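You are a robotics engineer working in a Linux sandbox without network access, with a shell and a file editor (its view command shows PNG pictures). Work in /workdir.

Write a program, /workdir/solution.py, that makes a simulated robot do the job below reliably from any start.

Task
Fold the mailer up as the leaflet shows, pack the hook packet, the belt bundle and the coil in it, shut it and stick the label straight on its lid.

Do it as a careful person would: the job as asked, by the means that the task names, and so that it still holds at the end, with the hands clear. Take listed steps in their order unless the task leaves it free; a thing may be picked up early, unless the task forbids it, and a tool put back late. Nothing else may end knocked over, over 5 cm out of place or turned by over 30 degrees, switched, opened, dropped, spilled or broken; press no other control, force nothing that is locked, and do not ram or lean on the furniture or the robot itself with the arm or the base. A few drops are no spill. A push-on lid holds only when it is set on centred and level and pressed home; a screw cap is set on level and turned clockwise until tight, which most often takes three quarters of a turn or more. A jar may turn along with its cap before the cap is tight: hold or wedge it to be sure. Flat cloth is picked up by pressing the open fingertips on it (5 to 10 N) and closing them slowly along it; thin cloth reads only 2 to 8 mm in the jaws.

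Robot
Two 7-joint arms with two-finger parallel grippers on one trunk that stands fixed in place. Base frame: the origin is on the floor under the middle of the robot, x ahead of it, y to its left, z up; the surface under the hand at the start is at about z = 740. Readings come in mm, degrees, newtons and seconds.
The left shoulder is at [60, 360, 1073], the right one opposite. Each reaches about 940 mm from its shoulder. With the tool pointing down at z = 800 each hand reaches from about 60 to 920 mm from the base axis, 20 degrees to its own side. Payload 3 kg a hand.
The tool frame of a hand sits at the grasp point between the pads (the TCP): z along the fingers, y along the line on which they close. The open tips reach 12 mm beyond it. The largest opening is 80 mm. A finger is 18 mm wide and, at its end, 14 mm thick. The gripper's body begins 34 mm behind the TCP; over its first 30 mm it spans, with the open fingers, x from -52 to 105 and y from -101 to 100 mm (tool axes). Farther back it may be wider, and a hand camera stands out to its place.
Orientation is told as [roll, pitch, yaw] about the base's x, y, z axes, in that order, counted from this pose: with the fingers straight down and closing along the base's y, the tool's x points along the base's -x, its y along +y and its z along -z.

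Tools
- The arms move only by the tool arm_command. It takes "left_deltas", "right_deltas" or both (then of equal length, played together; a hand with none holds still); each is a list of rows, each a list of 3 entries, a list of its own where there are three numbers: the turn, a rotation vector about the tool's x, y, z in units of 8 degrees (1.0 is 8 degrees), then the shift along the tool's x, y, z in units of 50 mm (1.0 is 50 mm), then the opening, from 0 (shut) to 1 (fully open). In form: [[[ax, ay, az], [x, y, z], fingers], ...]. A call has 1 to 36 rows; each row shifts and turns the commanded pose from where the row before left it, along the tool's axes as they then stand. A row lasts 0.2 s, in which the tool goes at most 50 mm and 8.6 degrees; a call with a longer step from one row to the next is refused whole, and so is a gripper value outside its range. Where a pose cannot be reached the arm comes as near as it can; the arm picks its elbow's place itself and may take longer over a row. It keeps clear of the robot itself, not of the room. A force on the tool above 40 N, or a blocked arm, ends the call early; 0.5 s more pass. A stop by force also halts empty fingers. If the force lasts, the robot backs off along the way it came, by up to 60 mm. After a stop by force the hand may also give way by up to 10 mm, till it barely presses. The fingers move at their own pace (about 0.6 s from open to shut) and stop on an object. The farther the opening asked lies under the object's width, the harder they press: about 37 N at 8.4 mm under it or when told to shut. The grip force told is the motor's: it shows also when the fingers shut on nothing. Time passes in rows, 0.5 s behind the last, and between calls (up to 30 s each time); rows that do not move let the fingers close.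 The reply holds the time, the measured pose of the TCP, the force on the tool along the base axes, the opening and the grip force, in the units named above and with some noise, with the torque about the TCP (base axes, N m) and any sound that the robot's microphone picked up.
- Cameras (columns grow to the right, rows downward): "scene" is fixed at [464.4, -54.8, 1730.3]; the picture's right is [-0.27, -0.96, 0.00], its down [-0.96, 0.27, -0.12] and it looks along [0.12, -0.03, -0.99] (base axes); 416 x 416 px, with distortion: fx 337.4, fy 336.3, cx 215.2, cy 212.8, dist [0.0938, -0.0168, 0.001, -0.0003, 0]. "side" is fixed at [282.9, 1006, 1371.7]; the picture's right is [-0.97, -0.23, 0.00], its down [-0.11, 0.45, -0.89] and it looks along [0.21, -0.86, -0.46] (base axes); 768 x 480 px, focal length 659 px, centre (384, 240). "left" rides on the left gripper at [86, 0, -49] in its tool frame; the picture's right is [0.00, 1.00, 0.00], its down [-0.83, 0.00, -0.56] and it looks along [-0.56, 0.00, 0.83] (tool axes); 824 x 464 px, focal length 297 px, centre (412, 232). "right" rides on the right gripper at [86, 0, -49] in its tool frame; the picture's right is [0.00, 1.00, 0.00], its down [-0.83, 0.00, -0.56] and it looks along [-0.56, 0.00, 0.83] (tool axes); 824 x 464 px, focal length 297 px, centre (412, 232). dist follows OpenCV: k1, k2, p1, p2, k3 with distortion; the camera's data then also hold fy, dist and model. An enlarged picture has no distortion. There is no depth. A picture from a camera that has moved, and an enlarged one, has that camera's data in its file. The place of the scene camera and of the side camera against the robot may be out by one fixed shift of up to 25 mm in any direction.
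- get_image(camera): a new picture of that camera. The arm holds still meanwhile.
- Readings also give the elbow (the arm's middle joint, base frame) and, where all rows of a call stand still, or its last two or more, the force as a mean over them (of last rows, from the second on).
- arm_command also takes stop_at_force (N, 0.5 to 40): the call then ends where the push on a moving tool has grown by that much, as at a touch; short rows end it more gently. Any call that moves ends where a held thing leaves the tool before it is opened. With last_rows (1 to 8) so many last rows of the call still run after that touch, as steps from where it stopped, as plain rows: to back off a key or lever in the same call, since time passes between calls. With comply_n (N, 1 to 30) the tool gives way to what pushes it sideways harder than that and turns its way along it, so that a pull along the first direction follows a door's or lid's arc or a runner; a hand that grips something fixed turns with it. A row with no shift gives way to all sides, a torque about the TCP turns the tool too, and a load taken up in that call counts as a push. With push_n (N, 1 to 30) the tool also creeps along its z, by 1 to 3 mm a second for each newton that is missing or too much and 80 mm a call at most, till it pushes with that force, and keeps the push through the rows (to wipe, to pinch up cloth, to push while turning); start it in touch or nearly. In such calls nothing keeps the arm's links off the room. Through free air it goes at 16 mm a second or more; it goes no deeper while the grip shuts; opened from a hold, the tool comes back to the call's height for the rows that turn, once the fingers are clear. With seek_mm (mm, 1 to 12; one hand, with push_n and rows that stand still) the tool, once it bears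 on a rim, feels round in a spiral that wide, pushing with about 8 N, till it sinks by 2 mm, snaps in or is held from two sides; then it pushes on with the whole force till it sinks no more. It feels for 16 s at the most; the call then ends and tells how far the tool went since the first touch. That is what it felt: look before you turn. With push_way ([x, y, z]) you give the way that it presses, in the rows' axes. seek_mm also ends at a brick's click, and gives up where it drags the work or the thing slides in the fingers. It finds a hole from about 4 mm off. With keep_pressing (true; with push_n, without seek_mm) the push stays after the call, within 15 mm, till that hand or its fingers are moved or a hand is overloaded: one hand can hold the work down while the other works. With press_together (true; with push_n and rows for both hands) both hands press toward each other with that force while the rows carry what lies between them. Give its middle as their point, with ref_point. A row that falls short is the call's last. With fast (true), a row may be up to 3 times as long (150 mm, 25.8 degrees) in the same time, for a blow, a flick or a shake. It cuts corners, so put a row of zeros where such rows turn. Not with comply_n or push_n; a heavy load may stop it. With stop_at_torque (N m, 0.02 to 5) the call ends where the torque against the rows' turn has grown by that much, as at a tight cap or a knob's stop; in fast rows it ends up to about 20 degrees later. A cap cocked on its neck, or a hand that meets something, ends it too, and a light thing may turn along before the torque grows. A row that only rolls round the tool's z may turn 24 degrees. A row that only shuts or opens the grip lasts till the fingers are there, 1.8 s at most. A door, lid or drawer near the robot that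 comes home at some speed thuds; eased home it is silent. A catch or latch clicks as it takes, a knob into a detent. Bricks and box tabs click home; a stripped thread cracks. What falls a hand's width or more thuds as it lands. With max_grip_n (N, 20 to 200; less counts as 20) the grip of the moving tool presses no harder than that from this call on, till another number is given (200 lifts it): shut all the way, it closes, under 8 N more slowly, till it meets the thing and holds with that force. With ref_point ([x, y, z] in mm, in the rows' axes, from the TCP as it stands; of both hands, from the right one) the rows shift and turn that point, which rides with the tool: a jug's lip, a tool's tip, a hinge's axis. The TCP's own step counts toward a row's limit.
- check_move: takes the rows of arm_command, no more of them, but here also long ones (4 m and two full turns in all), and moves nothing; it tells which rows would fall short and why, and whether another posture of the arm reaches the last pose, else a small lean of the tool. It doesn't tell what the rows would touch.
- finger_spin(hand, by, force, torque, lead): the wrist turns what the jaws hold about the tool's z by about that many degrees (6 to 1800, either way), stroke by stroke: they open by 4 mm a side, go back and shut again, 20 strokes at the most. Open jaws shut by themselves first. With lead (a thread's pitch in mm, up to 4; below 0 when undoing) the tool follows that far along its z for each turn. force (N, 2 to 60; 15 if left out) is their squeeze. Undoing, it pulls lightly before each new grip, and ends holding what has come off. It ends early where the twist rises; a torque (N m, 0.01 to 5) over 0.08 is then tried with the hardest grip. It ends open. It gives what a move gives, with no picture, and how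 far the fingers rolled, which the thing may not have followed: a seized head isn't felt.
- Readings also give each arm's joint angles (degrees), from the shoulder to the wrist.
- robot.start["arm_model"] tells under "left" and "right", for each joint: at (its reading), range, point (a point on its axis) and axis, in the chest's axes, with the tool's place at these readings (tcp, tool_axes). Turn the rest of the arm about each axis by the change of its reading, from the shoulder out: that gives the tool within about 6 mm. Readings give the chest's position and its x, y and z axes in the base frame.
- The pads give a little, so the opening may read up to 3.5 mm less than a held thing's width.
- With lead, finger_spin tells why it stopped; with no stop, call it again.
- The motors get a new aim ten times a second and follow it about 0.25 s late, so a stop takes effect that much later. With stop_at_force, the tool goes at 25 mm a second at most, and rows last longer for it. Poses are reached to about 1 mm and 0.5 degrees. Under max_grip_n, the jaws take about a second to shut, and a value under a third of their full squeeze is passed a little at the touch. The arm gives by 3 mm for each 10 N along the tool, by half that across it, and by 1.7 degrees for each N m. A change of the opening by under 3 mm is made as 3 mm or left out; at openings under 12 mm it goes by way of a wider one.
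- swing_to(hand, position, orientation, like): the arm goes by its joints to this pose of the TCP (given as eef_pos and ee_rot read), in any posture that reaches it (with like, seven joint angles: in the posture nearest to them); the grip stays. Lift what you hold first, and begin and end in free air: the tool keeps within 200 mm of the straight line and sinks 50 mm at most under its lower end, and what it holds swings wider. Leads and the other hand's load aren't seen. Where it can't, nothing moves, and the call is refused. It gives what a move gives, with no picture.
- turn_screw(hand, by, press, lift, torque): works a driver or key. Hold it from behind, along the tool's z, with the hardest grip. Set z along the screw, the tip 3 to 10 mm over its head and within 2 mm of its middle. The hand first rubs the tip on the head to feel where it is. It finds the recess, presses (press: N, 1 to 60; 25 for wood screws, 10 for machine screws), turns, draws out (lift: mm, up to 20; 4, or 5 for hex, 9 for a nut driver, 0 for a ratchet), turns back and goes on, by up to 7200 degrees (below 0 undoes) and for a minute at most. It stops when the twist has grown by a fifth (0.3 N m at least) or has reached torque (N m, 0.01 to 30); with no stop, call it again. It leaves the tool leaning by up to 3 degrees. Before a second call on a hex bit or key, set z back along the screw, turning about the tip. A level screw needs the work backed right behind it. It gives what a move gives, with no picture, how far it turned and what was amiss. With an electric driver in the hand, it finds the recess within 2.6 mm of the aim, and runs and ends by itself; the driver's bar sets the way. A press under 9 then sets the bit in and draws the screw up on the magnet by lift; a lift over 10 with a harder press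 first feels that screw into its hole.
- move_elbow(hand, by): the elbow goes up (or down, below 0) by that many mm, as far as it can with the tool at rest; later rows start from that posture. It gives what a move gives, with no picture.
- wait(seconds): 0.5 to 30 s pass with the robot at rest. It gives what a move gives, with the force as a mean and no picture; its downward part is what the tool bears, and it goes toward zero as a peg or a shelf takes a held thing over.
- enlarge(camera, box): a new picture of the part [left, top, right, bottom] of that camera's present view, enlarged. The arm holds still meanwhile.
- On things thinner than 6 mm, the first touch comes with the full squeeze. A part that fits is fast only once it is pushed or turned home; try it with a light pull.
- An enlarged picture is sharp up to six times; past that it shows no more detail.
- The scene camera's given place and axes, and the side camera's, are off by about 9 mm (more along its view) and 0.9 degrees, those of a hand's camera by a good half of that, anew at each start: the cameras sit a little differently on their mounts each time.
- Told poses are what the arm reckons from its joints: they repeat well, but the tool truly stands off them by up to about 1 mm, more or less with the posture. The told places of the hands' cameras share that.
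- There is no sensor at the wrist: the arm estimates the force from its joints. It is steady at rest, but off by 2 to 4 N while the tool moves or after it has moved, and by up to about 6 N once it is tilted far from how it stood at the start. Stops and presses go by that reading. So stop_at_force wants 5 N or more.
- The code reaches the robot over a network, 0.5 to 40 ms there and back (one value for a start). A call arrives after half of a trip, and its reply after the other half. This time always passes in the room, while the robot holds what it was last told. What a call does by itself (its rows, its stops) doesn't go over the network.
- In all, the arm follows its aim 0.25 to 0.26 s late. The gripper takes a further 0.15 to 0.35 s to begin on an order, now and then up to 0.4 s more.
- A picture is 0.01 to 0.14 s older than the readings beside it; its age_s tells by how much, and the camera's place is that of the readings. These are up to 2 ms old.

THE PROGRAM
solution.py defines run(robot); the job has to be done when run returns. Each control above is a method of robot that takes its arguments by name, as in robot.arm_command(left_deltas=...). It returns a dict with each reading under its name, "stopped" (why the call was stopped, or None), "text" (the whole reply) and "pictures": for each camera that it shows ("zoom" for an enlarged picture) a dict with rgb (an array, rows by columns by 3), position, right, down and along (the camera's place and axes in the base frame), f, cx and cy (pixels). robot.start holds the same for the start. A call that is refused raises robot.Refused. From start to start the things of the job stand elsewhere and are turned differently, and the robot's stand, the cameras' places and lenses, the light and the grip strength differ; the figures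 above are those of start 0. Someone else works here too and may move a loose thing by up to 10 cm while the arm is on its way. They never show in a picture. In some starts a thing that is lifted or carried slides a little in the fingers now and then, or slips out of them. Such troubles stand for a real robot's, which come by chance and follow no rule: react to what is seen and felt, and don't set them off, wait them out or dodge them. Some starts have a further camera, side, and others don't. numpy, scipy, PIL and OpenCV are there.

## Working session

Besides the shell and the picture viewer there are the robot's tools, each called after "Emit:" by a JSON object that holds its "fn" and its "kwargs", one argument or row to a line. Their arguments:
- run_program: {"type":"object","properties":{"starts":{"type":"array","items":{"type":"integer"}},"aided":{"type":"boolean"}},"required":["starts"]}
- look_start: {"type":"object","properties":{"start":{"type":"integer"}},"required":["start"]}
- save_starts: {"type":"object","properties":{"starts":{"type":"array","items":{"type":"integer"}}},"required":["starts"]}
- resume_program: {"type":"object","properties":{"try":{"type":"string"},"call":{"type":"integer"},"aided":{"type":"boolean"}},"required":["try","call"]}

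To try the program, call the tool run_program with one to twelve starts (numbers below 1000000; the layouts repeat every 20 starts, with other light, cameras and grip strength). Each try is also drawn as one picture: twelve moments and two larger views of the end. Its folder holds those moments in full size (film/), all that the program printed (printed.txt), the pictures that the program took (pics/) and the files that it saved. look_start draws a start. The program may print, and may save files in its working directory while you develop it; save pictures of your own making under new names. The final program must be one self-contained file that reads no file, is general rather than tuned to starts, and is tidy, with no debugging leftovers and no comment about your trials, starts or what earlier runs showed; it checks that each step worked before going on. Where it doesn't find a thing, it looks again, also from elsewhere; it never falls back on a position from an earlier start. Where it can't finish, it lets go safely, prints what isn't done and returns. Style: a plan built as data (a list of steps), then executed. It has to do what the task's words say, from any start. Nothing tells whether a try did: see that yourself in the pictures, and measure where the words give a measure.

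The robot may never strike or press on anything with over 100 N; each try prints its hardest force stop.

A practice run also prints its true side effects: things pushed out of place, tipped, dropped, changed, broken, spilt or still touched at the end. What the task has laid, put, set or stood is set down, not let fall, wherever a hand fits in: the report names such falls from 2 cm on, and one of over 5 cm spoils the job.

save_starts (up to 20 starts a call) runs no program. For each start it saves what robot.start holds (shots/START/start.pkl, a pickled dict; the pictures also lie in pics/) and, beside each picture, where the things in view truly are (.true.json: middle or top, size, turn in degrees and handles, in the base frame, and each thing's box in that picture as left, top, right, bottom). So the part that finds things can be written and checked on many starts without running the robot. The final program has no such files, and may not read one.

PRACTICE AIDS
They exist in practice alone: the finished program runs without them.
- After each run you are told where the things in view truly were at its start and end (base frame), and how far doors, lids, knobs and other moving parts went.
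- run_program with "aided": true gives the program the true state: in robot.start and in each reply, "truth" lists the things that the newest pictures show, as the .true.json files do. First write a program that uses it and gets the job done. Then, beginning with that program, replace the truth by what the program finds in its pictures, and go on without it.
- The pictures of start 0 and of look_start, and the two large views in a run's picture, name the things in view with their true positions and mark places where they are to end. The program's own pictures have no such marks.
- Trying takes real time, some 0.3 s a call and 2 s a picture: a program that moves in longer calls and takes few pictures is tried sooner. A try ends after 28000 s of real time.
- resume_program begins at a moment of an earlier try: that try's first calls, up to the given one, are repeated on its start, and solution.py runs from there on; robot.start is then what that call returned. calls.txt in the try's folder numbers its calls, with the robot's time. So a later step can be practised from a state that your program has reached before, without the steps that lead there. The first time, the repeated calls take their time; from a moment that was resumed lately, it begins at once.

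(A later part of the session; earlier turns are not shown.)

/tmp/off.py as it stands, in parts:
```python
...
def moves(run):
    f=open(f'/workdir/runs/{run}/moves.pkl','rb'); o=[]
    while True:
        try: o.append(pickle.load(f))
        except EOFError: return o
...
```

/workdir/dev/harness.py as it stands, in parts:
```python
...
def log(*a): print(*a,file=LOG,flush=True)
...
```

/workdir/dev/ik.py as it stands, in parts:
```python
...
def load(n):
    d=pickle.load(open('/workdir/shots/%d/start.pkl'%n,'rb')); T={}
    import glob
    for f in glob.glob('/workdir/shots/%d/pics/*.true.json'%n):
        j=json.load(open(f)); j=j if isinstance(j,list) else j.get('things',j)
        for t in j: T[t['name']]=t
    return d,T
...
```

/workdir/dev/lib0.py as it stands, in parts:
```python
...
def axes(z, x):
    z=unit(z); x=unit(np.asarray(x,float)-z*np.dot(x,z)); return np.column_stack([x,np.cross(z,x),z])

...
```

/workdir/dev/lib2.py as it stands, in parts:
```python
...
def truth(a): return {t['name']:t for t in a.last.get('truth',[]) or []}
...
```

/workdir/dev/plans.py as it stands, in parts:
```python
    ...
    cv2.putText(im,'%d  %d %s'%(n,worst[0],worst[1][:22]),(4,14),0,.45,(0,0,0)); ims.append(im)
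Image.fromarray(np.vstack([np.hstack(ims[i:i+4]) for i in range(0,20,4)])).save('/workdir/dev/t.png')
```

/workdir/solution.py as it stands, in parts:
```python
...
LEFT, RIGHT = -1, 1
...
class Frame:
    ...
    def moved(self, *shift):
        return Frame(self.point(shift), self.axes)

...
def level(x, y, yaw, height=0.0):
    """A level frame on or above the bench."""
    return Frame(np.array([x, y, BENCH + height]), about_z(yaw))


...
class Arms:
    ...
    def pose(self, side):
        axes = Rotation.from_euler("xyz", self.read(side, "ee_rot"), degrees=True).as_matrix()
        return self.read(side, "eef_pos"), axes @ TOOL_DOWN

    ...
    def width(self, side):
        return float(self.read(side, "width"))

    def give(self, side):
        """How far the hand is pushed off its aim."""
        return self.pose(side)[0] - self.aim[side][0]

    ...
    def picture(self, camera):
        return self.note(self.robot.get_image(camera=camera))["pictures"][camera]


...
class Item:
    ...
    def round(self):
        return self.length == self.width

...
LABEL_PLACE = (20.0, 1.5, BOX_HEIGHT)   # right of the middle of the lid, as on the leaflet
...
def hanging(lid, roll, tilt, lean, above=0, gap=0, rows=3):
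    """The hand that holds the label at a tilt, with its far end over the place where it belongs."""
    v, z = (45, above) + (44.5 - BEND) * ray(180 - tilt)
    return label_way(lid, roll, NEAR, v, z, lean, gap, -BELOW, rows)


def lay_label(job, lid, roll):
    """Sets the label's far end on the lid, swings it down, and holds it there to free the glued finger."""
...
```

```bash
cd /workdir && sed -n 175,293p src/c_vision.py; grep -n "def hover" -B2 -A22 src/d_job.py; grep -n "def views" -A14 src/d_job.py; grep -n "def look\b" -A25 src/d_job.py; grep -n "^LABEL" src/*.py; cat runs/108_start154/pics/416_left.json; cat dev/harness.py
```

```text
        def misses(trial):
            points = body.rim_points(place(trial))
            return np.concatenate([(view.project(points[numbers]) * normals).sum(axis=1) - line
                                   for view, numbers, normals, line in targets] + [(trial - start) / spread])

        values = least_squares(misses, values, loss="soft_l1", f_scale=reach / 8, x_scale=spread, max_nfev=15).x
    return values, (abs(misses(values)[:-len(values)]) < 1.5).sum() / max(visible, 30)


def fit_areas(views, colour, body, place, start, spread):
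    """Searches value by value for the outline that covers most of the colour and least else."""
    evidence = [cv2.resize(np.float32((2 * view.shows(colour) - 1) * view.clear), None, fx=1 / SMALL, fy=1 / SMALL,
                           interpolation=cv2.INTER_AREA) for view in views]

    def score(trial):
        clouds = [slab.point(corners) for corners, slab in zip(body.corners, place(trial))]
        masks = [view.covered(clouds, SMALL) for view in views]
        return (sum((mask * shown[:len(mask), :mask.shape[1]]).sum() for mask, shown in zip(masks, evidence))
                - 8 * (((trial - start) / spread) ** 2).sum())

    values = start = np.array(start, float)
    for scale in (1.0, 0.5, 0.25, 0.12):
        for step in np.diag(np.array(spread) * scale):
            values = max((values + k * step for k in (0, -1, 1, -2, 2)), key=score)
    return values


# ---------------------------------------------------------------- finding things

class Eyes:
    """Takes pictures with the hands' cameras and finds things in them."""

    def __init__(self, arms):
        self.arms = arms
        self.mount = {side: np.zeros(6) for side in HANDS}
        self.cast = {}

    def view(self, side):
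        picture = self.arms.picture(HANDS[side])
        if side not in self.cast:
            rgb = np.asarray(picture["rgb"], np.float32).reshape(-1, 3)
            pale = (rgb.sum(axis=1) > np.median(rgb.sum(axis=1))) & (rgb.min(axis=1) > 0.72 * rgb.max(axis=1))
            self.cast[side] = np.median(rgb[pale], axis=0)
        parts = [Frame(*self.arms.pose(hand)).point(part) for hand in HANDS
                 for part in hand_parts(self.arms.width(hand))[:4 if hand == side else None]]
        return View(picture, side, self.cast[side], self.mount[side], parts)

    def blank(self, views):
        """The flat blank, wherever it lies."""
        card = merged([view.from_above(view.shows(CARD_COLOUR), BENCH + CARD) for view in views])
        outlines = [outline for *_, outline in PANELS.values()]
        x, y, yaw, agreement = best_match(2 * card - 1, [(outlines, 1)], range(-180, 180, 4))
        return Mailer(level(x, y, yaw)) if agreement > 0.6 else None

    def calibrate(self, views, blank):
        """Learns how the cameras sit on their mounts from the flat blank, seen from several sides."""
        def place(values):
            self.mount = {LEFT: values[3:9], RIGHT: values[9:]}
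            for view in views:
                view.remount(self.mount[view.side])
            return Mailer(level(*values[:3])).slabs()

        start = [*blank.frame.origin[:2], blank.frame.yaw, *self.mount[LEFT], *self.mount[RIGHT]]
        values, share = fit_edges(views, [view.tint(CARD_COLOUR) for view in views], BLANK, place, start,
                                  [20, 20, 5] + [3, 3, 3, 0.4, 0.4, 0.4] * 2, (16, 10, 6, 4, 2.5, 2.5))
        place(values)
        return Mailer(level(*values[:3])) if share > 0.7 else None

    def mailer(self, views, guess, doubts, shift=6.0):
        """The mailer near a guess, with the creases in doubts free by about so many degrees; and how well it fits."""
        def state(values):
            return Mailer(level(*values[:3]), {**guess.folds, **dict(zip(doubts, values[3:]))})

        def place(values):
            return state(values).slabs()

        start = [*guess.frame.origin[:2], guess.frame.yaw, *[guess.angle(crease) for crease in doubts]]
        spread = [shift, shift, shift / 3, *doubts.values()]
        refine = partial(fit_edges, views, [view.tint(CARD_COLOUR) for view in views], BLANK, place,
                         fit_areas(views, CARD_COLOUR, BLANK, place, start, spread))
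        values, share = refine(spread)
        if doubts:
            stiff, stiff_share = refine(spread[:3] + [0.05] * len(doubts))
            if stiff_share > share + 0.02:
                values, share = stiff, stiff_share
        return state(values), share

    def item(self, views, item):
        """The frame under the middle of an item, its first axis along the item's length; None if it is not seen."""
        z, found = BENCH + ITEM_HEIGHT / 2, []
        for view in views:
            colour = view.from_above(view.shows_item(item), z)
            ground = view.from_above(view.shows_bench() | view.shows(CARD_COLOUR), z)
            for blob in blobs(colour > 0.5):
                (column, row), sides, angle = cv2.minAreaRect(blob)
                middle = GRID[0, 0] + CELL * np.array([row, column])
                ring = abs(norm(GRID - middle) - 0.5 * item.length - 25) < CELL
                misfit = norm(CELL * np.sort(sides) - [item.width, item.length])
                alone = np.nansum(ground[ring]) > 0.5 * max(np.isfinite(ground[ring]).sum(), 0.3 * ring.sum())
                if misfit < 24 and alone:
                    found.append((misfit, *middle, (90 if sides[0] > sides[1] else 0) - angle))
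        fits = [fit_edges(views, [view.tint(item.colour) for view in views], item.body, lambda trial: [level(*trial)],
                          start, [8, 8, 15], (6, 4, 2.5)) for _, *start in sorted(found)[:3]]
        values, share = max(fits, key=lambda fit: fit[1], default=(None, 0))
        return level(*values) if share > 0.3 else None

    def contents(self, view, box):
        """The items of which a fair part shows on the floor of the box, each with the frame under its middle."""
        floor, found = (abs(box.local(np.insert(GRID, 2, BENCH, axis=-1))[..., :2]) < (97, 54)).all(axis=-1), {}
        for item in ITEMS:
            colour, tint = (view.from_above(image, BENCH + CARD + ITEM_HEIGHT)
                            for image in (view.shows_item(item), view.tint(item.colour)))
            colour = floor & (colour > 0.5) & (tint > 1.7 * np.nanmedian(tint[floor]))
            blob = max(blobs(colour), key=cv2.contourArea, default=None)
            if blob is not None and cv2.contourArea(cv2.convexHull(blob)) * CELL ** 2 > 0.35 * item.length * item.width:
                found[item] = level(*GRID[0, 0] + CELL * np.flip(cv2.minEnclosingCircle(blob)[0]), box.yaw + 90)
        return found

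92-        return share >= 0.6
93-
94:    def hover(self, side, way):
95-        """Sends a hand to way(mailer's frame), and anew while the other hand sees that the mailer has been moved."""
96-        for _ in range(5):
97-            before = self.mailer
98-            self.arms.travel({side: [way(before.frame)]})
99-            self.find_mailer([self.eyes.view(-side)])
100-            if norm(self.mailer.frame.origin - before.frame.origin) < 6:
101-                self.mailer = before
102-                return before.frame
103-        raise Failed("the mailer does not stay where it is seen")
104-
105-    def crowding(self, frame, zones, margin=30.0):
106-        """Grows as these zones of a frame come within the margin of the feeder."""
107-        return max(0.0, margin - min(distance_to(zone, frame, self.feeder).min() for zone in zones)) ** 2
108-
109-    def blank_crowding(self, frame):
110-        """Grows as the flat blank comes near the feeder, the leaflet or the robot."""
111-        x = frame.point([(u, v, 0) for us, vs in BLANK_ZONES for u in us for v in vs])[:, 0]
112-        return self.crowding(frame, BLANK_ZONES) + max(0.0, x.max() + 10 - self.back, ROBOT_FRONT - x.min()) ** 2
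113-
114-    def let_go(self):
115-        """Sets down what the hands carry, opens them and lifts them clear, wherever they are."""
116-        arms = self.arms
62:    def views(self, ways):
63-        self.arms.visit(ways)
64-        return [self.eyes.view(side) for side in ways]
65-
66-    def beside(self, side, swing=0):
67-        """The waypoint from which a hand looks at the mailer from its own side."""
68-        middle = level(*self.mailer.frame.point((0, MIDDLE, 0))[:2], -90)
69-        return lookout(middle, (0, 0, 45), 90 - side * (90 + swing), 48, 430)
70-
71-    def look(self):
72-        """Draws both hands back to the mailer's sides and finds it anew."""
73-        views = []
74-        for swing in (0, 35, -35):
75-            views += self.views({side: self.beside(side, swing) for side in HANDS})
76-            if self.find_mailer(views):
71:    def look(self):
72-        """Draws both hands back to the mailer's sides and finds it anew."""
73-        views = []
74-        for swing in (0, 35, -35):
75-            views += self.views({side: self.beside(side, swing) for side in HANDS})
76-            if self.find_mailer(views):
77-                return
78-        raise Failed("the mailer is not to be found")
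79-
80-    def find_mailer(self, views):
81-        """Fits the mailer as it is expected and, after a mishap, also as it was earlier."""
82-        def fit(frame, shift):
83-            return max((self.eyes.mailer(views, Mailer(frame, folds), self.doubts, shift)
84-                        for folds in [self.mailer.folds, *self.earlier]), key=lambda found: found[1])
85-
86-        mailer, share = fit(self.mailer.frame, 6.0)
87-        if share < 0.6:
88-            flat = self.mailer.angle("back") < 20 and self.eyes.blank(views)
89-            mailer, share = fit(flat.frame, 6.0) if flat else fit(self.mailer.frame, 50.0)
90-        if share >= 0.6:
91-            self.mailer, self.doubts, self.earlier = mailer, {}, []
92-        return share >= 0.6
93-
94-    def hover(self, side, way):
95-        """Sends a hand to way(mailer's frame), and anew while the other hand sees that the mailer has been moved."""
96-        for _ in range(5):
src/b_model.py:166:LABEL = Body([rectangle(30, 45)], 0.0, 3.0)
src/b_model.py:167:LABEL_HEIGHT = 75.0  # of the label on its feeder
src/e_steps.py:396:LABEL_PLACE = (20.0, 1.5, BOX_HEIGHT)   # right of the middle of the lid, as on the leaflet
{"position": [463.8, 463.0, 1083.8], "right": [0.9991, -0.0431, -0.0015], "down": [-0.0216, -0.5297, 0.8479], "along": [-0.0373, -0.8471, -0.5301], "f": 296.7, "cx": 412.0, "cy": 232.0, "age_s": 0.038}

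# ================================================================ dev harness
import pickle, os, sys, time, inspect, traceback
NAMES={'front':'mailer front wall','back':'mailer back wall','lid':'mailer lid','flap':'mailer tuck flap'}
for _s,_n in HANDS.items():
    for _k,_v in (('wing','lid wing'),('front ear','front ear'),('back ear','back ear'),('outer','outer wall'),('top','wall top'),('inner','inner wall')): NAMES[_k,_s]='mailer %s %s'%(_n,_v)
def short(k): return k[:2] if isinstance(k,str) else 'LR'[k[1]>0]+''.join(w[0] for w in k[0].split())
LOG=None
def log(*a): print(*a,file=LOG,flush=True)
def tfolds(R,age=1e9): return {k:R.truth[n]['now'] for k,n in NAMES.items() if n in R.truth and R.last['time']-R.truth[n]['at']<=age}
def ftext(f): return ' '.join('%s=%.0f'%(short(k),v) for k,v in f.items() if abs(v)>1.5)
def where():
    fs=[f for f in inspect.stack(0)[2:] if f.function not in('call','play','visit','swing','send','work','travel','note','picture','view','run','carry_out','<listcomp>','<dictcomp>','keep','_run_code','_run_module_code','run_path','<module>','_run_module_as_main','dev_run','<lambda>')]
    return '/'.join('%s:%d'%(f.function,f.lineno) if i==0 else f.function for i,f in enumerate(fs[:2]))
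class Rec:
    def __init__(self,robot,first=0):
        self.r=robot; self.start=robot.start; self.Refused=robot.Refused; self.n=first; self.tag='start'; self.truth={}; self.last=dict(robot.start); self.keep(robot.start); self.job=None; self.FAKE=hasattr(robot,'FAKE') and robot.FAKE is True
    def keep(self,reply):
        self.last.update(reply)
        for t in reply.get('truth') or []: self.truth[t['name']]=dict(t,at=self.last['time'])
    def __getattr__(self,name):
        f=getattr(self.r,name)
        def call(**k):
            self.n+=1; reply=f(**k); self.keep(reply); w=where()
            if self.FAKE: self.r.mark(w,self.tag); return reply
            if name not in('get_image','enlarge','check_move'):
                pickle.dump(dict(n=self.n,name=name,where=w,args=k,reply={k_:v for k_,v in reply.items() if k_ not in('pictures','truth')},aim=dict(self.job.arms.aim),truth={t['name']:t for t in reply.get('truth') or []}),open('moves.pkl','ab'))
            if name in('get_image','enlarge'):
                os.makedirs('v',exist_ok=True); j=self.job
                pickle.dump(dict(pic=list(reply['pictures'].values())[0],camera=k['camera'],tag=self.tag,where=w,truth=dict(self.truth),last={k:v for k,v in self.last.items() if k not in('pictures','arm_model','truth')},
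                    state=None if j is None else dict(mount=j.eyes.mount,cast=j.eyes.cast,doubts=dict(j.doubts),folds=j.mailer and dict(j.mailer.folds),frame=j.mailer and [*j.mailer.frame.origin,j.mailer.frame.yaw])),open('v/%04d.pkl'%self.n,'wb'))
            elif name!='check_move':
                o='%3d %5.1f %s'%(self.n,self.last['time'],w)
                for s,h in HANDS.items():
                    if h+'_deltas' in k or k.get('hand')==h or abs(np.array(reply[h+'_contact_force'])).max()>6:
                        o+=' %s%s w%.1f'%('LR'[s>0],str(np.round(reply[h+'_contact_force']).astype(int).tolist()).replace(' ',''),reply[h+'_width'])
                        if self.job and name=="arm_command" and (mm:=norm(np.array(reply[h+"_eef_pos"])-self.job.arms.aim[s][0]))>1.8: o+=" m%.0f"%mm
                        q=reply[h+'_joint angles']
                        if abs(q[2])>45 or abs(q[4])>70 or q[5]<12: o+=' J%s'%str(np.round(q).astype(int).tolist()).replace(' ','')
                m=self.truth.get('mailer')
                if m and m['at']==self.last['time']: o+=' >%d,%d,%d y%.0f t%d'%(*m['centre'],m['yaw'],m['tilt'])
                ch={k_:v for k_,v in tfolds(self,0).items() if abs(v-self.seen.get(k_,0))>1.9}; self.seen.update(ch)
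                log(o,' '.join('%s=%.0f'%(short(k_),v) for k_,v in ch.items()),*[l[:150] for l in reply['text'].split('\n') if not l.startswith(('left_','right_','left j','right j','chest','time','stops'))])
            return reply
        return call
    seen={}
def joints(a): log('   J',[a.read(s,'joint angles').round().astype(int).tolist() for s in HANDS])
def dev_run(robot,first=0,last=99,state=None,truth_folds=True,truth_pose=False,after=None,go=None,before=None):
    global LOG
    LOG=open('log.txt','w'); t0=time.time(); saved=state and pickle.load(open('/workdir/runs/'+state,'rb'))
    R=Rec(robot,saved['n'] if saved else 0); job=R.job=Job(R)
    if saved:
        thaw=lambda v: Frame(v[1],v[2]) if isinstance(v,tuple) and v[:1]==('F',) else v
        for k,v in saved['job'].items(): setattr(job,k,thaw(v))
        job.mailer=Mailer(thaw(saved['frame']),saved['folds']); job.items={i:thaw(saved['items'][i.name]) for i in ITEMS}; job.packed={i for i in ITEMS if i.name in saved['packed']}
        job.eyes.mount,job.eyes.cast=saved['eyes'][:2]; R.truth={**saved['truth'],**R.truth}; first=go or saved['next']
    find=Job.find_mailer
    def find_mailer(job,views):
        guess=dict(job.mailer.folds); doubts=dict(job.doubts); t=time.time()
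        fit=job.eyes.mailer
        shares=[]
        def spy(*a,**k): r=fit(*a,**k); shares.append(round(float(r[1]),2)); return r
        job.eyes.mailer=spy; ok=find(job,views); del job.eyes.mailer
        m=R.truth.get('mailer'); F=job.mailer.frame; tf=tfolds(R)
        log('LOOK',ok,shares,'%.1fs'%(time.time()-t),'at',np.round([*F.origin[:2],F.yaw],1).tolist(),*(['off',np.round([*(F.origin[:2]-m['centre'][:2]),wrap(F.yaw-m['yaw'])],1).tolist(),'tilt',m['tilt'],'|',' '.join('%s %.0f/%s'%(short(k),job.mailer.angle(k),'%.0f'%tf[k] if k in tf and R.truth[NAMES[k]]['at']>R.last['time']-6 else '?') for k in doubts),'| true',ftext(tf)] if m else [ftext(job.mailer.folds)]))
        joints(job.arms)
        if m and truth_folds:
            job.mailer.folds={**job.mailer.folds,**tfolds(R,6)}; job.doubts={}
            if truth_pose or not ok or norm(F.origin[:2]-m['centre'][:2])>5: job.mailer.frame=level(*m['centre'][:2],m['yaw']); log('  pose from truth')
            return True
        return ok
    if R.FAKE: robot.patch(globals(),job)
    else: Job.find_mailer=find_mailer
    em=Eyes.mailer
    def mailer_(e,views,guess,doubts,*a):
        r=em(e,views,guess,doubts,*a)
        if list(doubts)==['flap'] and len(views)==1: log('FLAPCHECK %.0f share %.2f'%(r[0].angle('flap'),r[1]))
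        return r
    if not R.FAKE: Eyes.mailer=mailer_
    lo=Eyes.label_on
    def label_on(*a): r=lo(*a); log('LABEL_ON',r); return r
    if not R.FAKE: Eyes.label_on=label_on
    import builtins
    globals()['print']=lambda *a,**k: builtins.print(*a,**k) if 'file' in k else (builtins.print(*a,**k),log('!!',*a))
    try:
        if before: before(job,R)
        for index,step in enumerate(PLAN):
            if not first<=index<=last: continue
            R.tag=step.name; log('== %d %s'%(index,step.name)); carry_out(job,step)
            if index==0:
                log('edge',job.edge,'back',job.back,'spot',job.spot,'mount',{s:np.round(m,1).tolist() for s,m in job.eyes.mount.items()})
                for n,F in [(i.name,f) for i,f in job.items.items()]+[('label',job.label)]:
                    if n in R.truth: log('  ',n,np.round([*(F.origin[:2]-R.truth[n]['centre'][:2]),wrap(F.yaw-R.truth[n]['yaw'],180)],1).tolist())
            for i in ITEMS+[None]:
                n=i.name if i else 'label'
                if n in R.truth and (step.name.startswith(('pack the','keep the','move the','shut')) and i or 'label' in step.name and not i): log('  ',n,R.truth[n]['centre'],R.truth[n]['yaw'],R.truth[n]['tilt'],'believed',(job.items[i].origin.round() if i else ''))
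            freeze=lambda v: ('F',v.origin,v.axes) if isinstance(v,Frame) else v
            pickle.dump(dict(n=R.n,next=index+1,job={k:freeze(v) for k,v in vars(job).items() if k not in('arms','eyes','mailer','items','packed')},frame=freeze(job.mailer.frame),folds=job.mailer.folds,items={i.name:freeze(f) for i,f in job.items.items()},packed=[i.name for i in job.packed],eyes=(job.eyes.mount,job.eyes.cast),truth=R.truth),open('s%d.pkl'%index,'wb'))
            log('-- saved s%d at call %d, real %.0f s'%(index,R.n,time.time()-t0))
        if after: after(job,R)
        print('ok to step',min(last,len(PLAN)-1))
    except (Failed,robot.Refused) as f:
        print('GAVE UP at',R.tag,':',f); job.let_go()
    except Exception:
        log(traceback.format_exc()); raise
```

```bash
cd /workdir && cat > dev/inhand.py <<'E'
import sys,glob,json,re,importlib.util
import numpy as np, cv2
from PIL import Image
spec=importlib.util.spec_from_file_location('S','/workdir/runs/108_start154/solution.py'); S=importlib.util.module_from_spec(spec); sys.modules['S']=S; spec.loader.exec_module(S)
def cam(j):
    d=json.load(open(j)); return d,np.array(d['position']),np.column_stack([d['right'],d['down'],d['along']])
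tiles=[]
for run in sorted(glob.glob('/workdir/runs/108_start*')+glob.glob('/workdir/runs/095_start*')):
    js=sorted(glob.glob(run+'/pics/*.json')); js=[j for j in js if re.search(r'\d+_(left|right).json',j)]
    # hover picture: left picture taken far off that follows a right picture
    pick=None
    for a,b in zip(js,js[1:]):
        if a.endswith('right.json') and b.endswith('left.json'):
            d,p,A=cam(b)
            if p[1]>440 and p[2]>1060 and cam(a)[1][1]<-200 and int(b.split('/')[-1][:3])>380 and abs(d['along'][2]+0.53)<0.02: pick=(a,b)
    if not pick: print(run,'none'); continue
    a,b=pick; d,p,A=cam(a); x=A@[0,-0.83,-0.56]; roll=np.degrees(np.arcsin(x[2]))
    print(run[-12:],a[-14:],b[-13:],'x tilt %.0f'%roll)
    R=np.array(Image.open(a[:-4]+'png').convert('RGB'))[130:400,362:462]
    L=np.array(Image.open(b[:-4]+'png').convert('RGB'))[235:335,380:470]
    t=np.hstack([R,cv2.resize(L,(243,270),interpolation=cv2.INTER_CUBIC)]).copy()
    cv2.putText(t,'%s r%.0f'%(run[-3:],roll),(3,16),0,0.55,(255,0,0),2); tiles.append(t)
while len(tiles)%5: tiles.append(tiles[0]*0)
Image.fromarray(np.vstack([np.hstack(tiles[i:i+5]) for i in range(0,len(tiles),5)])).save('/workdir/dev/t.png')
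E
python3 dev/inhand.py
```

```text
095_start140 397_right.json 400_left.json x tilt -0
095_start141 402_right.json 405_left.json x tilt -0
095_start142 415_right.json 418_left.json x tilt -0
/workdir/runs/095_start143 none
095_start144 388_right.json 391_left.json x tilt -0
095_start145 397_right.json 400_left.json x tilt -0
095_start146 429_right.json 432_left.json x tilt -0
095_start147 418_right.json 421_left.json x tilt -0
095_start148 394_right.json 398_left.json x tilt 39
095_start149 416_right.json 419_left.json x tilt 22
095_start150 411_right.json 414_left.json x tilt -0
095_start151 398_right.json 401_left.json x tilt -0
108_start152 391_right.json 394_left.json x tilt -0
108_start153 437_right.json 440_left.json x tilt -0
108_start154 413_right.json 416_left.json x tilt 22
108_start155 431_right.json 434_left.json x tilt -0
108_start156 481_right.json 484_left.json x tilt -0
108_start157 401_right.json 404_left.json x tilt -0
108_start158 398_right.json 401_left.json x tilt -0
108_start159 416_right.json 419_left.json x tilt -0
108_start160 399_right.json 402_left.json x tilt -0
108_start161 397_right.json 400_left.json x tilt -0
108_start162 409_right.json 412_left.json x tilt -0
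108_start163 399_right.json 402_left.json x tilt -0
```

View /workdir/dev/t.png

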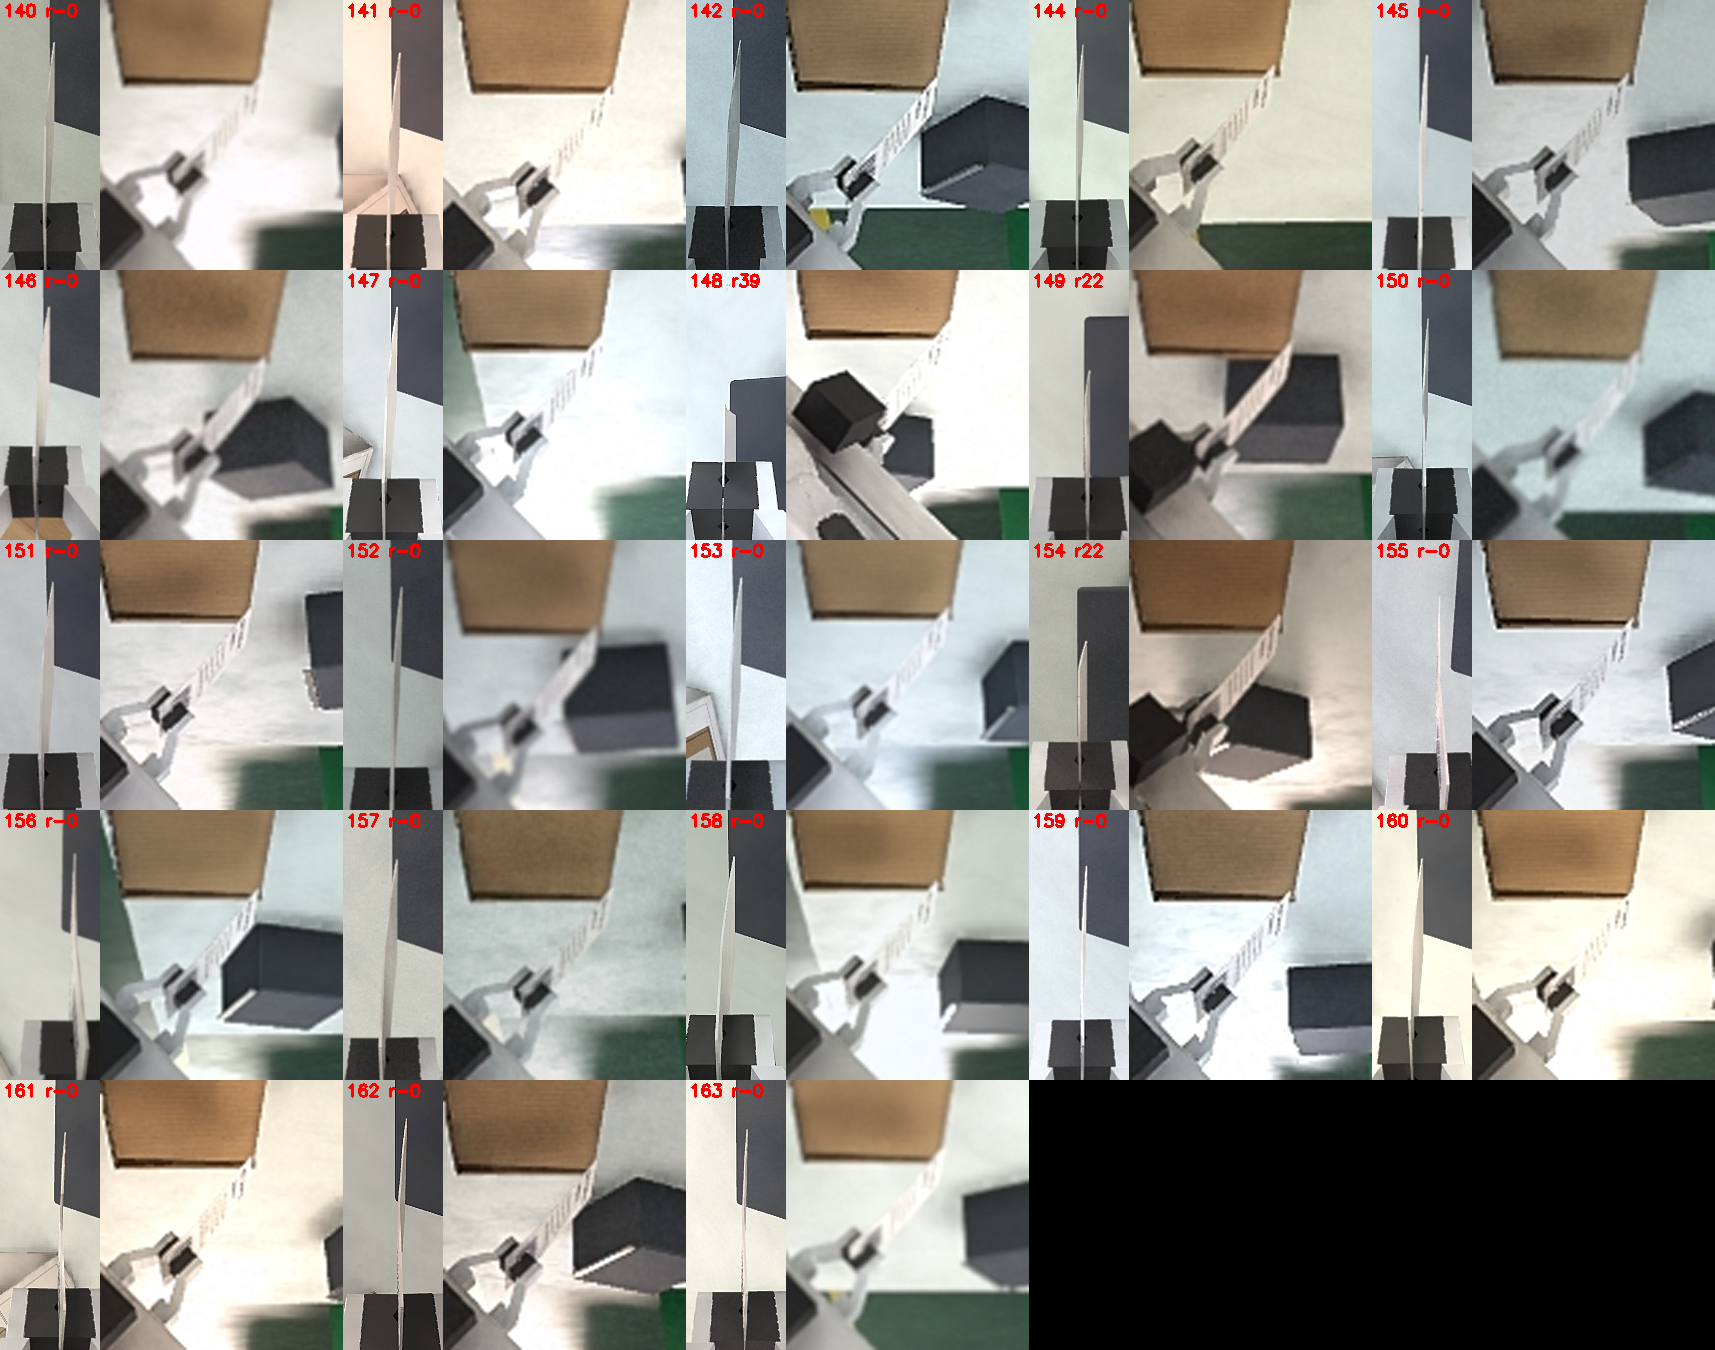

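```bash
cd /workdir; for d in runs/0{78,80,84,86,91,94}_start*; do l=$(grep -h "LABEL_ON" $d/log.txt 2>/dev/null | head -1); [ -n "$l" ] && echo "$(basename $d) $l | $(grep -A9 'lay_label' $d/log.txt | grep -c bear_down) bd | $(python3 - "$d" <<'E'
import sys,pickle,numpy as np
from scipy.spatial.transform import Rotation
f=open(sys.argv[1]+'/moves.pkl','rb'); out=''
try:
    while True:
        m=pickle.load(f)
        if m['where'].startswith('lay_label') and not out:
            A=m['aim'][1][1]; out='roll %.0f'%np.degrees(np.arcsin(A[2,0]))
        if m['where'].startswith('lay_label') or (out and m['where'].startswith('bear_down')):
            t=m['truth'].get('label'); out+=' F%.0f'%m['reply']['right_contact_force'][2]+('(%d,%d,%d)'%(*t['centre'][:2],t['yaw']) if t else '')
except EOFError: pass
print(out)
E
)"; done
```

```text
080_start21 LABEL_ON [-1.46086768 -1.8845382   0.29495948] | 1 bd | roll -0 F6(472,-32,-92) F13(472,-32,-92) F1(468,-32,-92) F14(472,-32,-92) F10(457,-30,-92) F-0(457,-31,-92)
080_start22 LABEL_ON [ 0.52390914 -1.82723178  0.28284359] | 1 bd | roll 0 F6(477,-34,-92) F13(477,-34,-92) F0(473,-34,-92) F19(472,-33,-92) F2(470,-33,-92) F12(461,-32,-92) F0(461,-32,-93)
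080_start31 LABEL_ON None | 1 bd | roll -0 F3(472,27,-91) F11(472,27,-91) F0(472,26,-91) F11(473,26,-91) F9(461,27,-92) F0(461,27,-92)
080_start32 LABEL_ON [-1.32767564  0.23481857  0.52216784] | 1 bd | roll 0 F4(473,-32,-92) F12(473,-32,-92) F1(474,-32,-92) F12(474,-32,-92) F7(462,-31,-92) F-0(462,-31,-92)
080_start34 LABEL_ON [ 0.2118996  -1.12383553  0.69449049] | 1 bd | roll 25 F4(475,-33,-92) F10(475,-33,-92) F1(472,-32,-91) F14(472,-32,-91) F11(459,-32,-91) F-3(458,-32,-92)
080_start36 LABEL_ON [ 1.17816833 -1.78105106  0.20993035] | 1 bd | roll -0 F2(480,-33,-93) F9(480,-33,-93) F-2(477,-33,-93) F9(482,-33,-93) F6(469,-33,-92) F-2(469,-33,-92)
084_start23 LABEL_ON None | 4 bd | roll 0 F0(590,-380,-60) F-0(590,-380,-60) F1(590,-380,-60) F6(590,-380,-60) F9(590,-380,-60) F8(590,-380,-60) F7(590,-380,-60) F5(590,-380,-60) F-0(590,-380,-60) F19(491,-36,-91) F-0(487,-36,-91) F18(486,-36,-91) F10(475,-36,-91) F-1(475,-36,-91)
084_start25 LABEL_ON [-0.33239573 -1.43342481  0.37597446] | 1 bd | roll 0 F2(464,-36,-92) F9(464,-36,-92) F1(461,-36,-92) F12(465,-36,-93) F11(453,-35,-93) F1(452,-35,-93)
084_start29 LABEL_ON [ 0.33723436  0.40364506 -0.33015302] | 1 bd | roll 25 F8(465,-34,-92) F11(465,-34,-92) F0(465,-34,-92) F17(466,-34,-92) F5(465,-33,-93) F16(453,-33,-93) F2(450,-33,-93)
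084_start35 LABEL_ON [ 3.04552927  1.13486585 -0.44640772] | 3 bd | roll 0 F1(466,-36,-92) F3(466,-36,-92) F5(466,-36,-92) F14(466,-36,-92) F5(471,-37,-92) F11(471,-37,-92) F9(463,-37,-92) F2(462,-37,-92)
084_start39 LABEL_ON None | 0 bd | 
084_start40 LABEL_ON [-2.06098534  0.24806748  0.54674121] | 1 bd | roll 0 F11(464,-34,-92) F14(464,-34,-92) F2(462,-34,-93) F12(461,-34,-93) F12(448,-33,-93) F4(447,-33,-93)
084_start47 LABEL_ON [0.54458437 2.55902041 0.94816166] | 1 bd | roll 0 F8(472,-35,-92) F13(472,-34,-92) F1(466,-35,-92) F15(472,-35,-92) F8(458,-34,-93) F0(457,-34,-93)
084_start48 LABEL_ON [1.29800191 1.09178632 0.25904044] | 0 bd | roll 45 F9(464,-35,-92) F-1(467,-35,-92) F15(467,-35,-92) F10(456,-34,-93) F-2(455,-34,-93)
084_start50 LABEL_ON [-0.4092079   1.81704297  0.54998959] | 3 bd | roll -0 F2(470,-35,-91) F3(470,-35,-91) F7(470,-35,-91) F10(470,-35,-91) F4(474,-35,-91) F11(473,-35,-91) F11(463,-35,-91) F0(462,-35,-91)
084_start53 LABEL_ON [ 0.90588259 -1.22459536  0.36194439] | 1 bd | roll 0 F8(466,-33,-92) F11(466,-33,-92) F-1(462,-34,-92) F14(467,-34,-92) F8(453,-33,-93) F-1(452,-33,-93)
084_start57 LABEL_ON [-1.13694879 -1.14509585 -0.04938648] | 1 bd | roll 0 F3(467,-34,-93) F11(467,-34,-93) F-1(463,-34,-93) F17(463,-34,-93) F11(452,-33,-93) F0(451,-33,-93)
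086_start60 LABEL_ON [ 0.43874979 -0.6409313   0.09215982] | 1 bd | roll -0 F6(466,-35,-92) F10(466,-35,-92) F-1(462,-35,-92) F9(461,-35,-92) F6(447,-34,-92) F-2(447,-34,-92)
086_start61 LABEL_ON [-0.20765796 -0.96669252  0.14464911] | 1 bd | roll 0 F6(465,-33,-92) F11(465,-33,-92) F1(466,-33,-92) F12(466,-33,-92) F8(455,-32,-93) F1(455,-32,-93)
086_start62 LABEL_ON [-0.63677653 -3.23687685  0.38675203] | 3 bd | roll 0 F2(465,-35,-92) F2(465,-35,-92) F6(465,-35,-92) F12(465,-35,-92) F0(467,-35,-92) F10(466,-35,-92) F6(454,-34,-92) F1(453,-34,-92)
086_start64 LABEL_ON [-0.07920594 -1.99582506  0.71727078] | 2 bd | roll 0 F1(465,-33,-92) F3(465,-33,-92) F6(465,-33,-92) F1(466,-34,-92) F11(466,-34,-92) F7(454,-32,-92) F2(454,-33,-92)
086_start66 LABEL_ON [0.2015402  0.66186096 0.32140751] | 1 bd | roll 0 F5(462,-36,-92) F8(462,-35,-92) F-1(462,-35,-92) F10(462,-35,-92) F8(450,-35,-91) F-1(450,-35,-92)
086_start67 LABEL_ON [-0.62979076  0.53814014  0.66422348] | 1 bd | roll 0 F5(470,-33,-91) F11(470,-33,-91) F4(466,-33,-91) F7(472,-33,-91) F10(459,-33,-91) F1(458,-33,-91)
086_start71 LABEL_ON [0.78414132 0.16387579 0.61817396] | 1 bd | roll -0 F4(463,25,-93) F7(463,25,-93) F-4(459,25,-93) F7(460,25,-93) F5(446,27,-94) F-3(446,26,-94)
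086_start72 LABEL_ON [-0.29630679  1.21138496  0.46613633] | 1 bd | roll 0 F3(465,-34,-92) F11(466,-34,-92) F0(461,-33,-92) F20(461,-33,-92) F11(450,-33,-92) F-0(450,-33,-92)
086_start74 LABEL_ON [1.14625545 0.93532831 0.35730332] | 1 bd | roll 25 F1(481,-38,-93) F10(481,-38,-93) F-2(481,-38,-93) F15(482,-38,-93) F10(469,-37,-93) F-3(467,-36,-94)
086_start76 LABEL_ON None | 0 bd | roll 0 F13(469,-33,-91) F2(470,-35,-92) F30(470,-35,-92) F16(434,-33,-92) F-1(417,-33,-92)
086_start78 LABEL_ON [-0.57188551 -1.09995827  0.8677905 ] | 1 bd | roll 0 F2(470,-33,-92) F12(470,-33,-92) F-0(466,-33,-91) F10(472,-33,-92) F7(459,-32,-91) F1(458,-33,-91)
091_start81 LABEL_ON [-0.06072918 -1.11579212  0.77275967] | 2 bd | roll 0 F-2(466,-34,-91) F0(466,-34,-91) F4(467,-34,-91) F-2(468,-34,-91) F7(468,-34,-91) F5(457,-33,-91) F-1(456,-33,-92)
091_start83 LABEL_ON [ 1.1506946  -0.77457689  0.41148693] | 1 bd | roll -0 F4(466,-35,-92) F8(466,-35,-92) F-1(466,-35,-92) F8(462,-35,-92) F8(448,-34,-92) F-2(447,-35,-92)
091_start85 LABEL_ON [ 0.50736268 -0.86743712  0.18080406] | 3 bd | roll 0 F-0(465,-33,-92) F1(465,-34,-92) F4(465,-34,-92) F9(465,-33,-92) F1(467,-34,-92) F11(467,-34,-92) F9(454,-33,-92) F1(453,-33,-93)
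091_start86 LABEL_ON [-0.54769218  1.84603124  0.66006326] | 1 bd | roll 0 F3(469,-33,-91) F9(469,-33,-91) F-0(464,-34,-92) F9(464,-34,-92) F9(450,-33,-93) F0(450,-34,-93)
091_start88 LABEL_ON [1.28889108 2.54654132 0.12194817] | 1 bd | roll 45 F2(467,-34,-92) F6(467,-34,-92) F-1(468,-35,-92) F14(468,-35,-92) F7(456,-34,-93) F-1(454,-34,-93)
091_start89 LABEL_ON [1.53130413 1.38184878 0.62545003] | 1 bd | roll 25 F2(467,-35,-92) F10(467,-35,-92) F2(464,-34,-90) F20(464,-34,-90) F12(451,-32,-92) F-0(449,-32,-92)
091_start90 LABEL_ON [ 1.69703468  0.53877075 -0.15445015] | 1 bd | roll 0 F4(466,-35,-92) F12(466,-35,-92) F1(462,-34,-92) F21(462,-34,-92) F9(452,-34,-93) F0(451,-34,-93)
091_start95 LABEL_ON [ 0.8443083  -0.36488059  0.40170879] | 1 bd | roll 0 F4(465,-33,-92) F9(465,-33,-92) F-0(463,-33,-93) F11(463,-33,-93) F6(451,-33,-93) F-1(451,-33,-93)
091_start98 LABEL_ON [-0.85988947 -3.14192145  0.75391339] | 3 bd | roll -0 F2(471,-32,-92) F2(471,-32,-92) F4(471,-32,-92) F10(471,-32,-92) F1(469,-32,-92) F9(469,-32,-92) F9(457,-31,-93) F1(456,-31,-93)
```

```bash
cd /workdir && cat dev/dev.sh && cat > dev/e11.py <<'E'
def lid_from_hand(job,roll):
    arms=job.arms; p,A=arms.pose(RIGHT)
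    def res(x):
        w=hanging(level(x[0],x[1],x[2]).moved(*LABEL_PLACE),roll,51,45,40,rows=1)
        return np.r_[w.point-p,100*Rotation.from_matrix(w.axes@A.T).as_rotvec()]
    s=least_squares(res,[454,-12,-93]); log('fit',s.x,np.round(s.fun,2))
    lid=level(*s.x).moved(*LABEL_PLACE); w=hanging(lid,roll,51,45,40,rows=1)
    arms.aim[RIGHT]=(w.point,w.axes); arms.gap[RIGHT]=0
    return lid
def told(job,R,what):
    t=R.truth.get('label')
    if not t or t['at']!=R.last['time']: job.arms.picture('right'); t=R.truth.get('label')
    log('   ',what,t and (t['centre'],t['yaw'],t['tilt'],t.get('size')),'give',job.arms.give(RIGHT).round(1),'w',job.arms.width(RIGHT))
def watch(job,R):
    play=job.arms.play
    def spy(*a,**k):
        r=play(*a,**k); told(job,R,'>'); return r
    job.arms.play=spy
def lay_test(job,R):
    lid=lid_from_hand(job,25); told(job,R,'hover'); watch(job,R); lay_label(job,lid,25); job.arms.picture('left')
def just_look(job,R):
    job.arms.picture('left'); job.arms.picture('right'); told(job,R,'now')
E
dev/dev.sh 'first=99,before=lay_test' dev/e11.py; tail -3 solution.py
```

```text
#!/bin/bash
# usage: dev/dev.sh 'args for dev_run' [extra file]
cd /workdir; { cat src/*.py dev/harness.py $2; echo "def run(robot): dev_run(robot,$1)"; } > solution.py; python3 -m py_compile solution.py
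def just_look(job,R):
    job.arms.picture('left'); job.arms.picture('right'); told(job,R,'now')
def run(robot): dev_run(robot,first=99,before=lay_test)
```

Emit:
{"fn": "resume_program", "kwargs": {
  "try": "108_start154",
  "call": 365,
  "aided": true
}}

```text
start 154: the program ran to its end; ended at 960 s after 7 calls; force stops 0; side effects: none; picture: runs/109_start154/film.png
truly, at the start (base frame, mm): mailer middle [604.0, -7.0, 741.0], turned 156.0 degrees; hook packet middle [704.0, 199.0, 748.0], turned -134.0 degrees; mailer inside top [602.0, -11.0, 743.0], turned 156.0 degrees; belt bundle middle [597.0, 343.0, 748.0], turned 29.0 degrees; coil middle [433.0, 246.0, 748.0], turned 62.0 degrees; label middle [431.0, -437.0, 815.0], turned -127.0 degrees; mailer left lid wing middle [640.0, -215.0, 741.0], turned to 0.0 degrees (shut 90.0, open 0.0); mailer tuck flap middle [499.0, -244.0, 741.0], turned to -0.0 degrees (shut 90.0, open 0.0); mailer lid middle [532.0, -168.0, 741.0], turned to -0.0 degrees (shut 90.0, open 0.0); mailer left back ear middle [681.0, -137.0, 741.0], turned to 0.0 degrees (shut 90.0, open 0.0); mailer back wall middle [568.0, -88.0, 741.0], turned to -0.0 degrees (shut 90.0, open 0.0); mailer right lid wing middle [425.0, -120.0, 741.0], turned to 0.0 degrees (shut 90.0, open 0.0); label feeder middle [461.0, -461.0, 777.0], turned -127.0 degrees; mailer right front ear middle [526.0, 122.0, 741.0], turned to -0.0 degrees (shut 90.0, open 0.0); mailer left outer wall middle [730.0, -63.0, 741.0], turned to -0.0 degrees (shut 90.0, open 0.0); mailer right back ear middle [455.0, -37.0, 741.0], turned to 0.0 degrees (shut 90.0, open 0.0)
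truly, at the end (base frame, mm): mailer middle [453.0, -13.0, 741.0], turned -93.0 degrees; hook packet middle [454.0, -16.0, 751.0], turned -2.0 degrees; mailer inside top [457.0, -13.0, 743.0], turned -93.0 degrees; belt bundle middle [452.0, -68.0, 751.0], turned 74.0 degrees; coil middle [456.0, 40.0, 751.0], turned 103.0 degrees; label middle [451.0, -33.0, 810.0], turned -93.0 degrees; mailer lid middle [453.0, -13.0, 808.0], turned to 91.4 degrees (shut 90.0, open 0.0); mailer front wall middle [398.0, -10.0, 776.0], turned to 89.3 degrees (shut 90.0, open 0.0); mailer tuck flap middle [401.0, -10.0, 775.0], turned to 88.2 degrees (shut 90.0, open 0.0); mailer right wall top middle [448.0, -113.0, 811.0], turned to 82.5 degrees (shut 90.0, open 0.0); mailer right lid wing middle [450.0, -103.0, 783.0], turned to 93.1 degrees (shut 90.0, open 0.0); mailer right inner wall middle [448.0, -109.0, 777.0], turned to 96.9 degrees (shut 90.0, open 0.0); mailer right front ear middle [417.0, -111.0, 775.0], turned to 89.5 degrees (shut 90.0, open 0.0); mailer back wall middle [506.0, -15.0, 776.0], turned to 91.1 degrees (shut 90.0, open 0.0); mailer right outer wall middle [448.0, -116.0, 776.0], turned to 89.6 degrees (shut 90.0, open 0.0); mailer left wall top middle [458.0, 87.0, 811.0], turned to 87.9 degrees (shut 90.0, open 0.0)
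truly, parts that move: mailer left lid wing turns from 90 (shut) to 0 (open) degrees: 0 at the start, -1.8 to 162.7 on the way, 94.2 at the end; mailer tuck flap turns from 90 (shut) to 0 (open) degrees: -0 at the start, -0.7 to 131.2 on the way, 88.2 at the end; mailer lid turns from 90 (shut) to 0 (open) degrees: -0 at the start, -41 to 91.5 on the way, 91.4 at the end; mailer left back ear turns from 90 (shut) to 0 (open) degrees: 0 at the start, -67.3 to 152.5 on the way, 89.5 at the end; mailer back wall turns from 90 (shut) to 0 (open) degrees: -0 at the start, -0.6 to 92.6 on the way, 91.1 at the end; mailer right lid wing turns from 90 (shut) to 0 (open) degrees: 0 at the start, 0 to 158.8 on the way, 93.1 at the end; mailer right front ear turns from 90 (shut) to 0 (open) degrees: -0 at the start, -0.2 to 162.3 on the way, 89.5 at the end; mailer left outer wall turns from 90 (shut) to 0 (open) degrees: -0 at the start, -1 to 90.3 on the way, 89.6 at the end
ok to step 19
```

```bash
cd /workdir; cat runs/109_start154/log.txt | cut -c1-220; dev/dev.sh 'first=99,before=just_look' dev/e11.py
```

```text
fit [444.5200476  -12.8375996  -92.32523899] [ 0.   -0.    0.31  0.23  0.07  0.  ]
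    hover ([461.0, -34.0, 886.0], -92.0, 51, [60.0, 90.0, 0.0]) give [-0.   0.  -0.3] w 0.3
  1 948.6 spy:1982/lay_label R[2,-1,6] w0.3 J[-13,50,64,116,-55,79,-8] >448,-13,741 y-92 t0 fr=89 ba=91 li=92 fl=88 Rw=93 Rfe=90 Rbe=90 Ro=90 Rt=82 Ri=97
    > ([462.0, -33.0, 824.0], -92.0, 3, [60.0, 90.0, 0.0]) give [0.5 0.2 0.9] w 0.3
  2 950.0 spy:1982/bear_down R[0,-3,14] w0.3 m3 J[-13,50,64,116,-55,80,-8] >448,-13,741 y-92 t0 
    > ([462.0, -33.0, 824.0], -92.0, 3, [60.0, 90.0, 0.0]) give [0.5 0.3 3.4] w 0.3
  3 952.6 spy:1982/lay_label R[1,-2,1] w24.3 J[-13,51,63,115,-55,80,-9] >451,-13,741 y-92 t0 
    > ([465.0, -34.0, 824.0], -92.0, 2, [60.0, 90.0, 0.0]) give [ 0.5 -0.2 -0. ] w 24.3
  4 954.3 spy:1982/lay_label R[0,-6,18] w24.0 m6 J[-12,51,63,115,-56,80,-8] >451,-13,741 y-92 t0 
    > ([465.0, -34.0, 824.0], -92.0, 3, [60.0, 90.0, 0.0]) give [1.  1.  5.8] w 24.0
  5 958.9 spy:1982/lay_label R[7,2,14] w64.3 m7 J[-13,50,64,118,-56,78,-6] >454,-12,741 y-92 t0 
    > ([453.0, -32.0, 811.0], -92.0, 3, [60.0, 90.0, 0.0]) give [3.9 1.5 5.1] w 64.3
  6 960.0 spy:1982/lay_label R[0,-1,2] w63.7 J[-16,46,69,118,-51,82,-8] >453,-13,741 y-93 t0 Lt=88
    > ([451.0, -33.0, 810.0], -93.0, 3, [60.0, 90.0, 0.0]) give [ 0.2  0.5 -0.1] w 63.7
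!! ok to step 19
```

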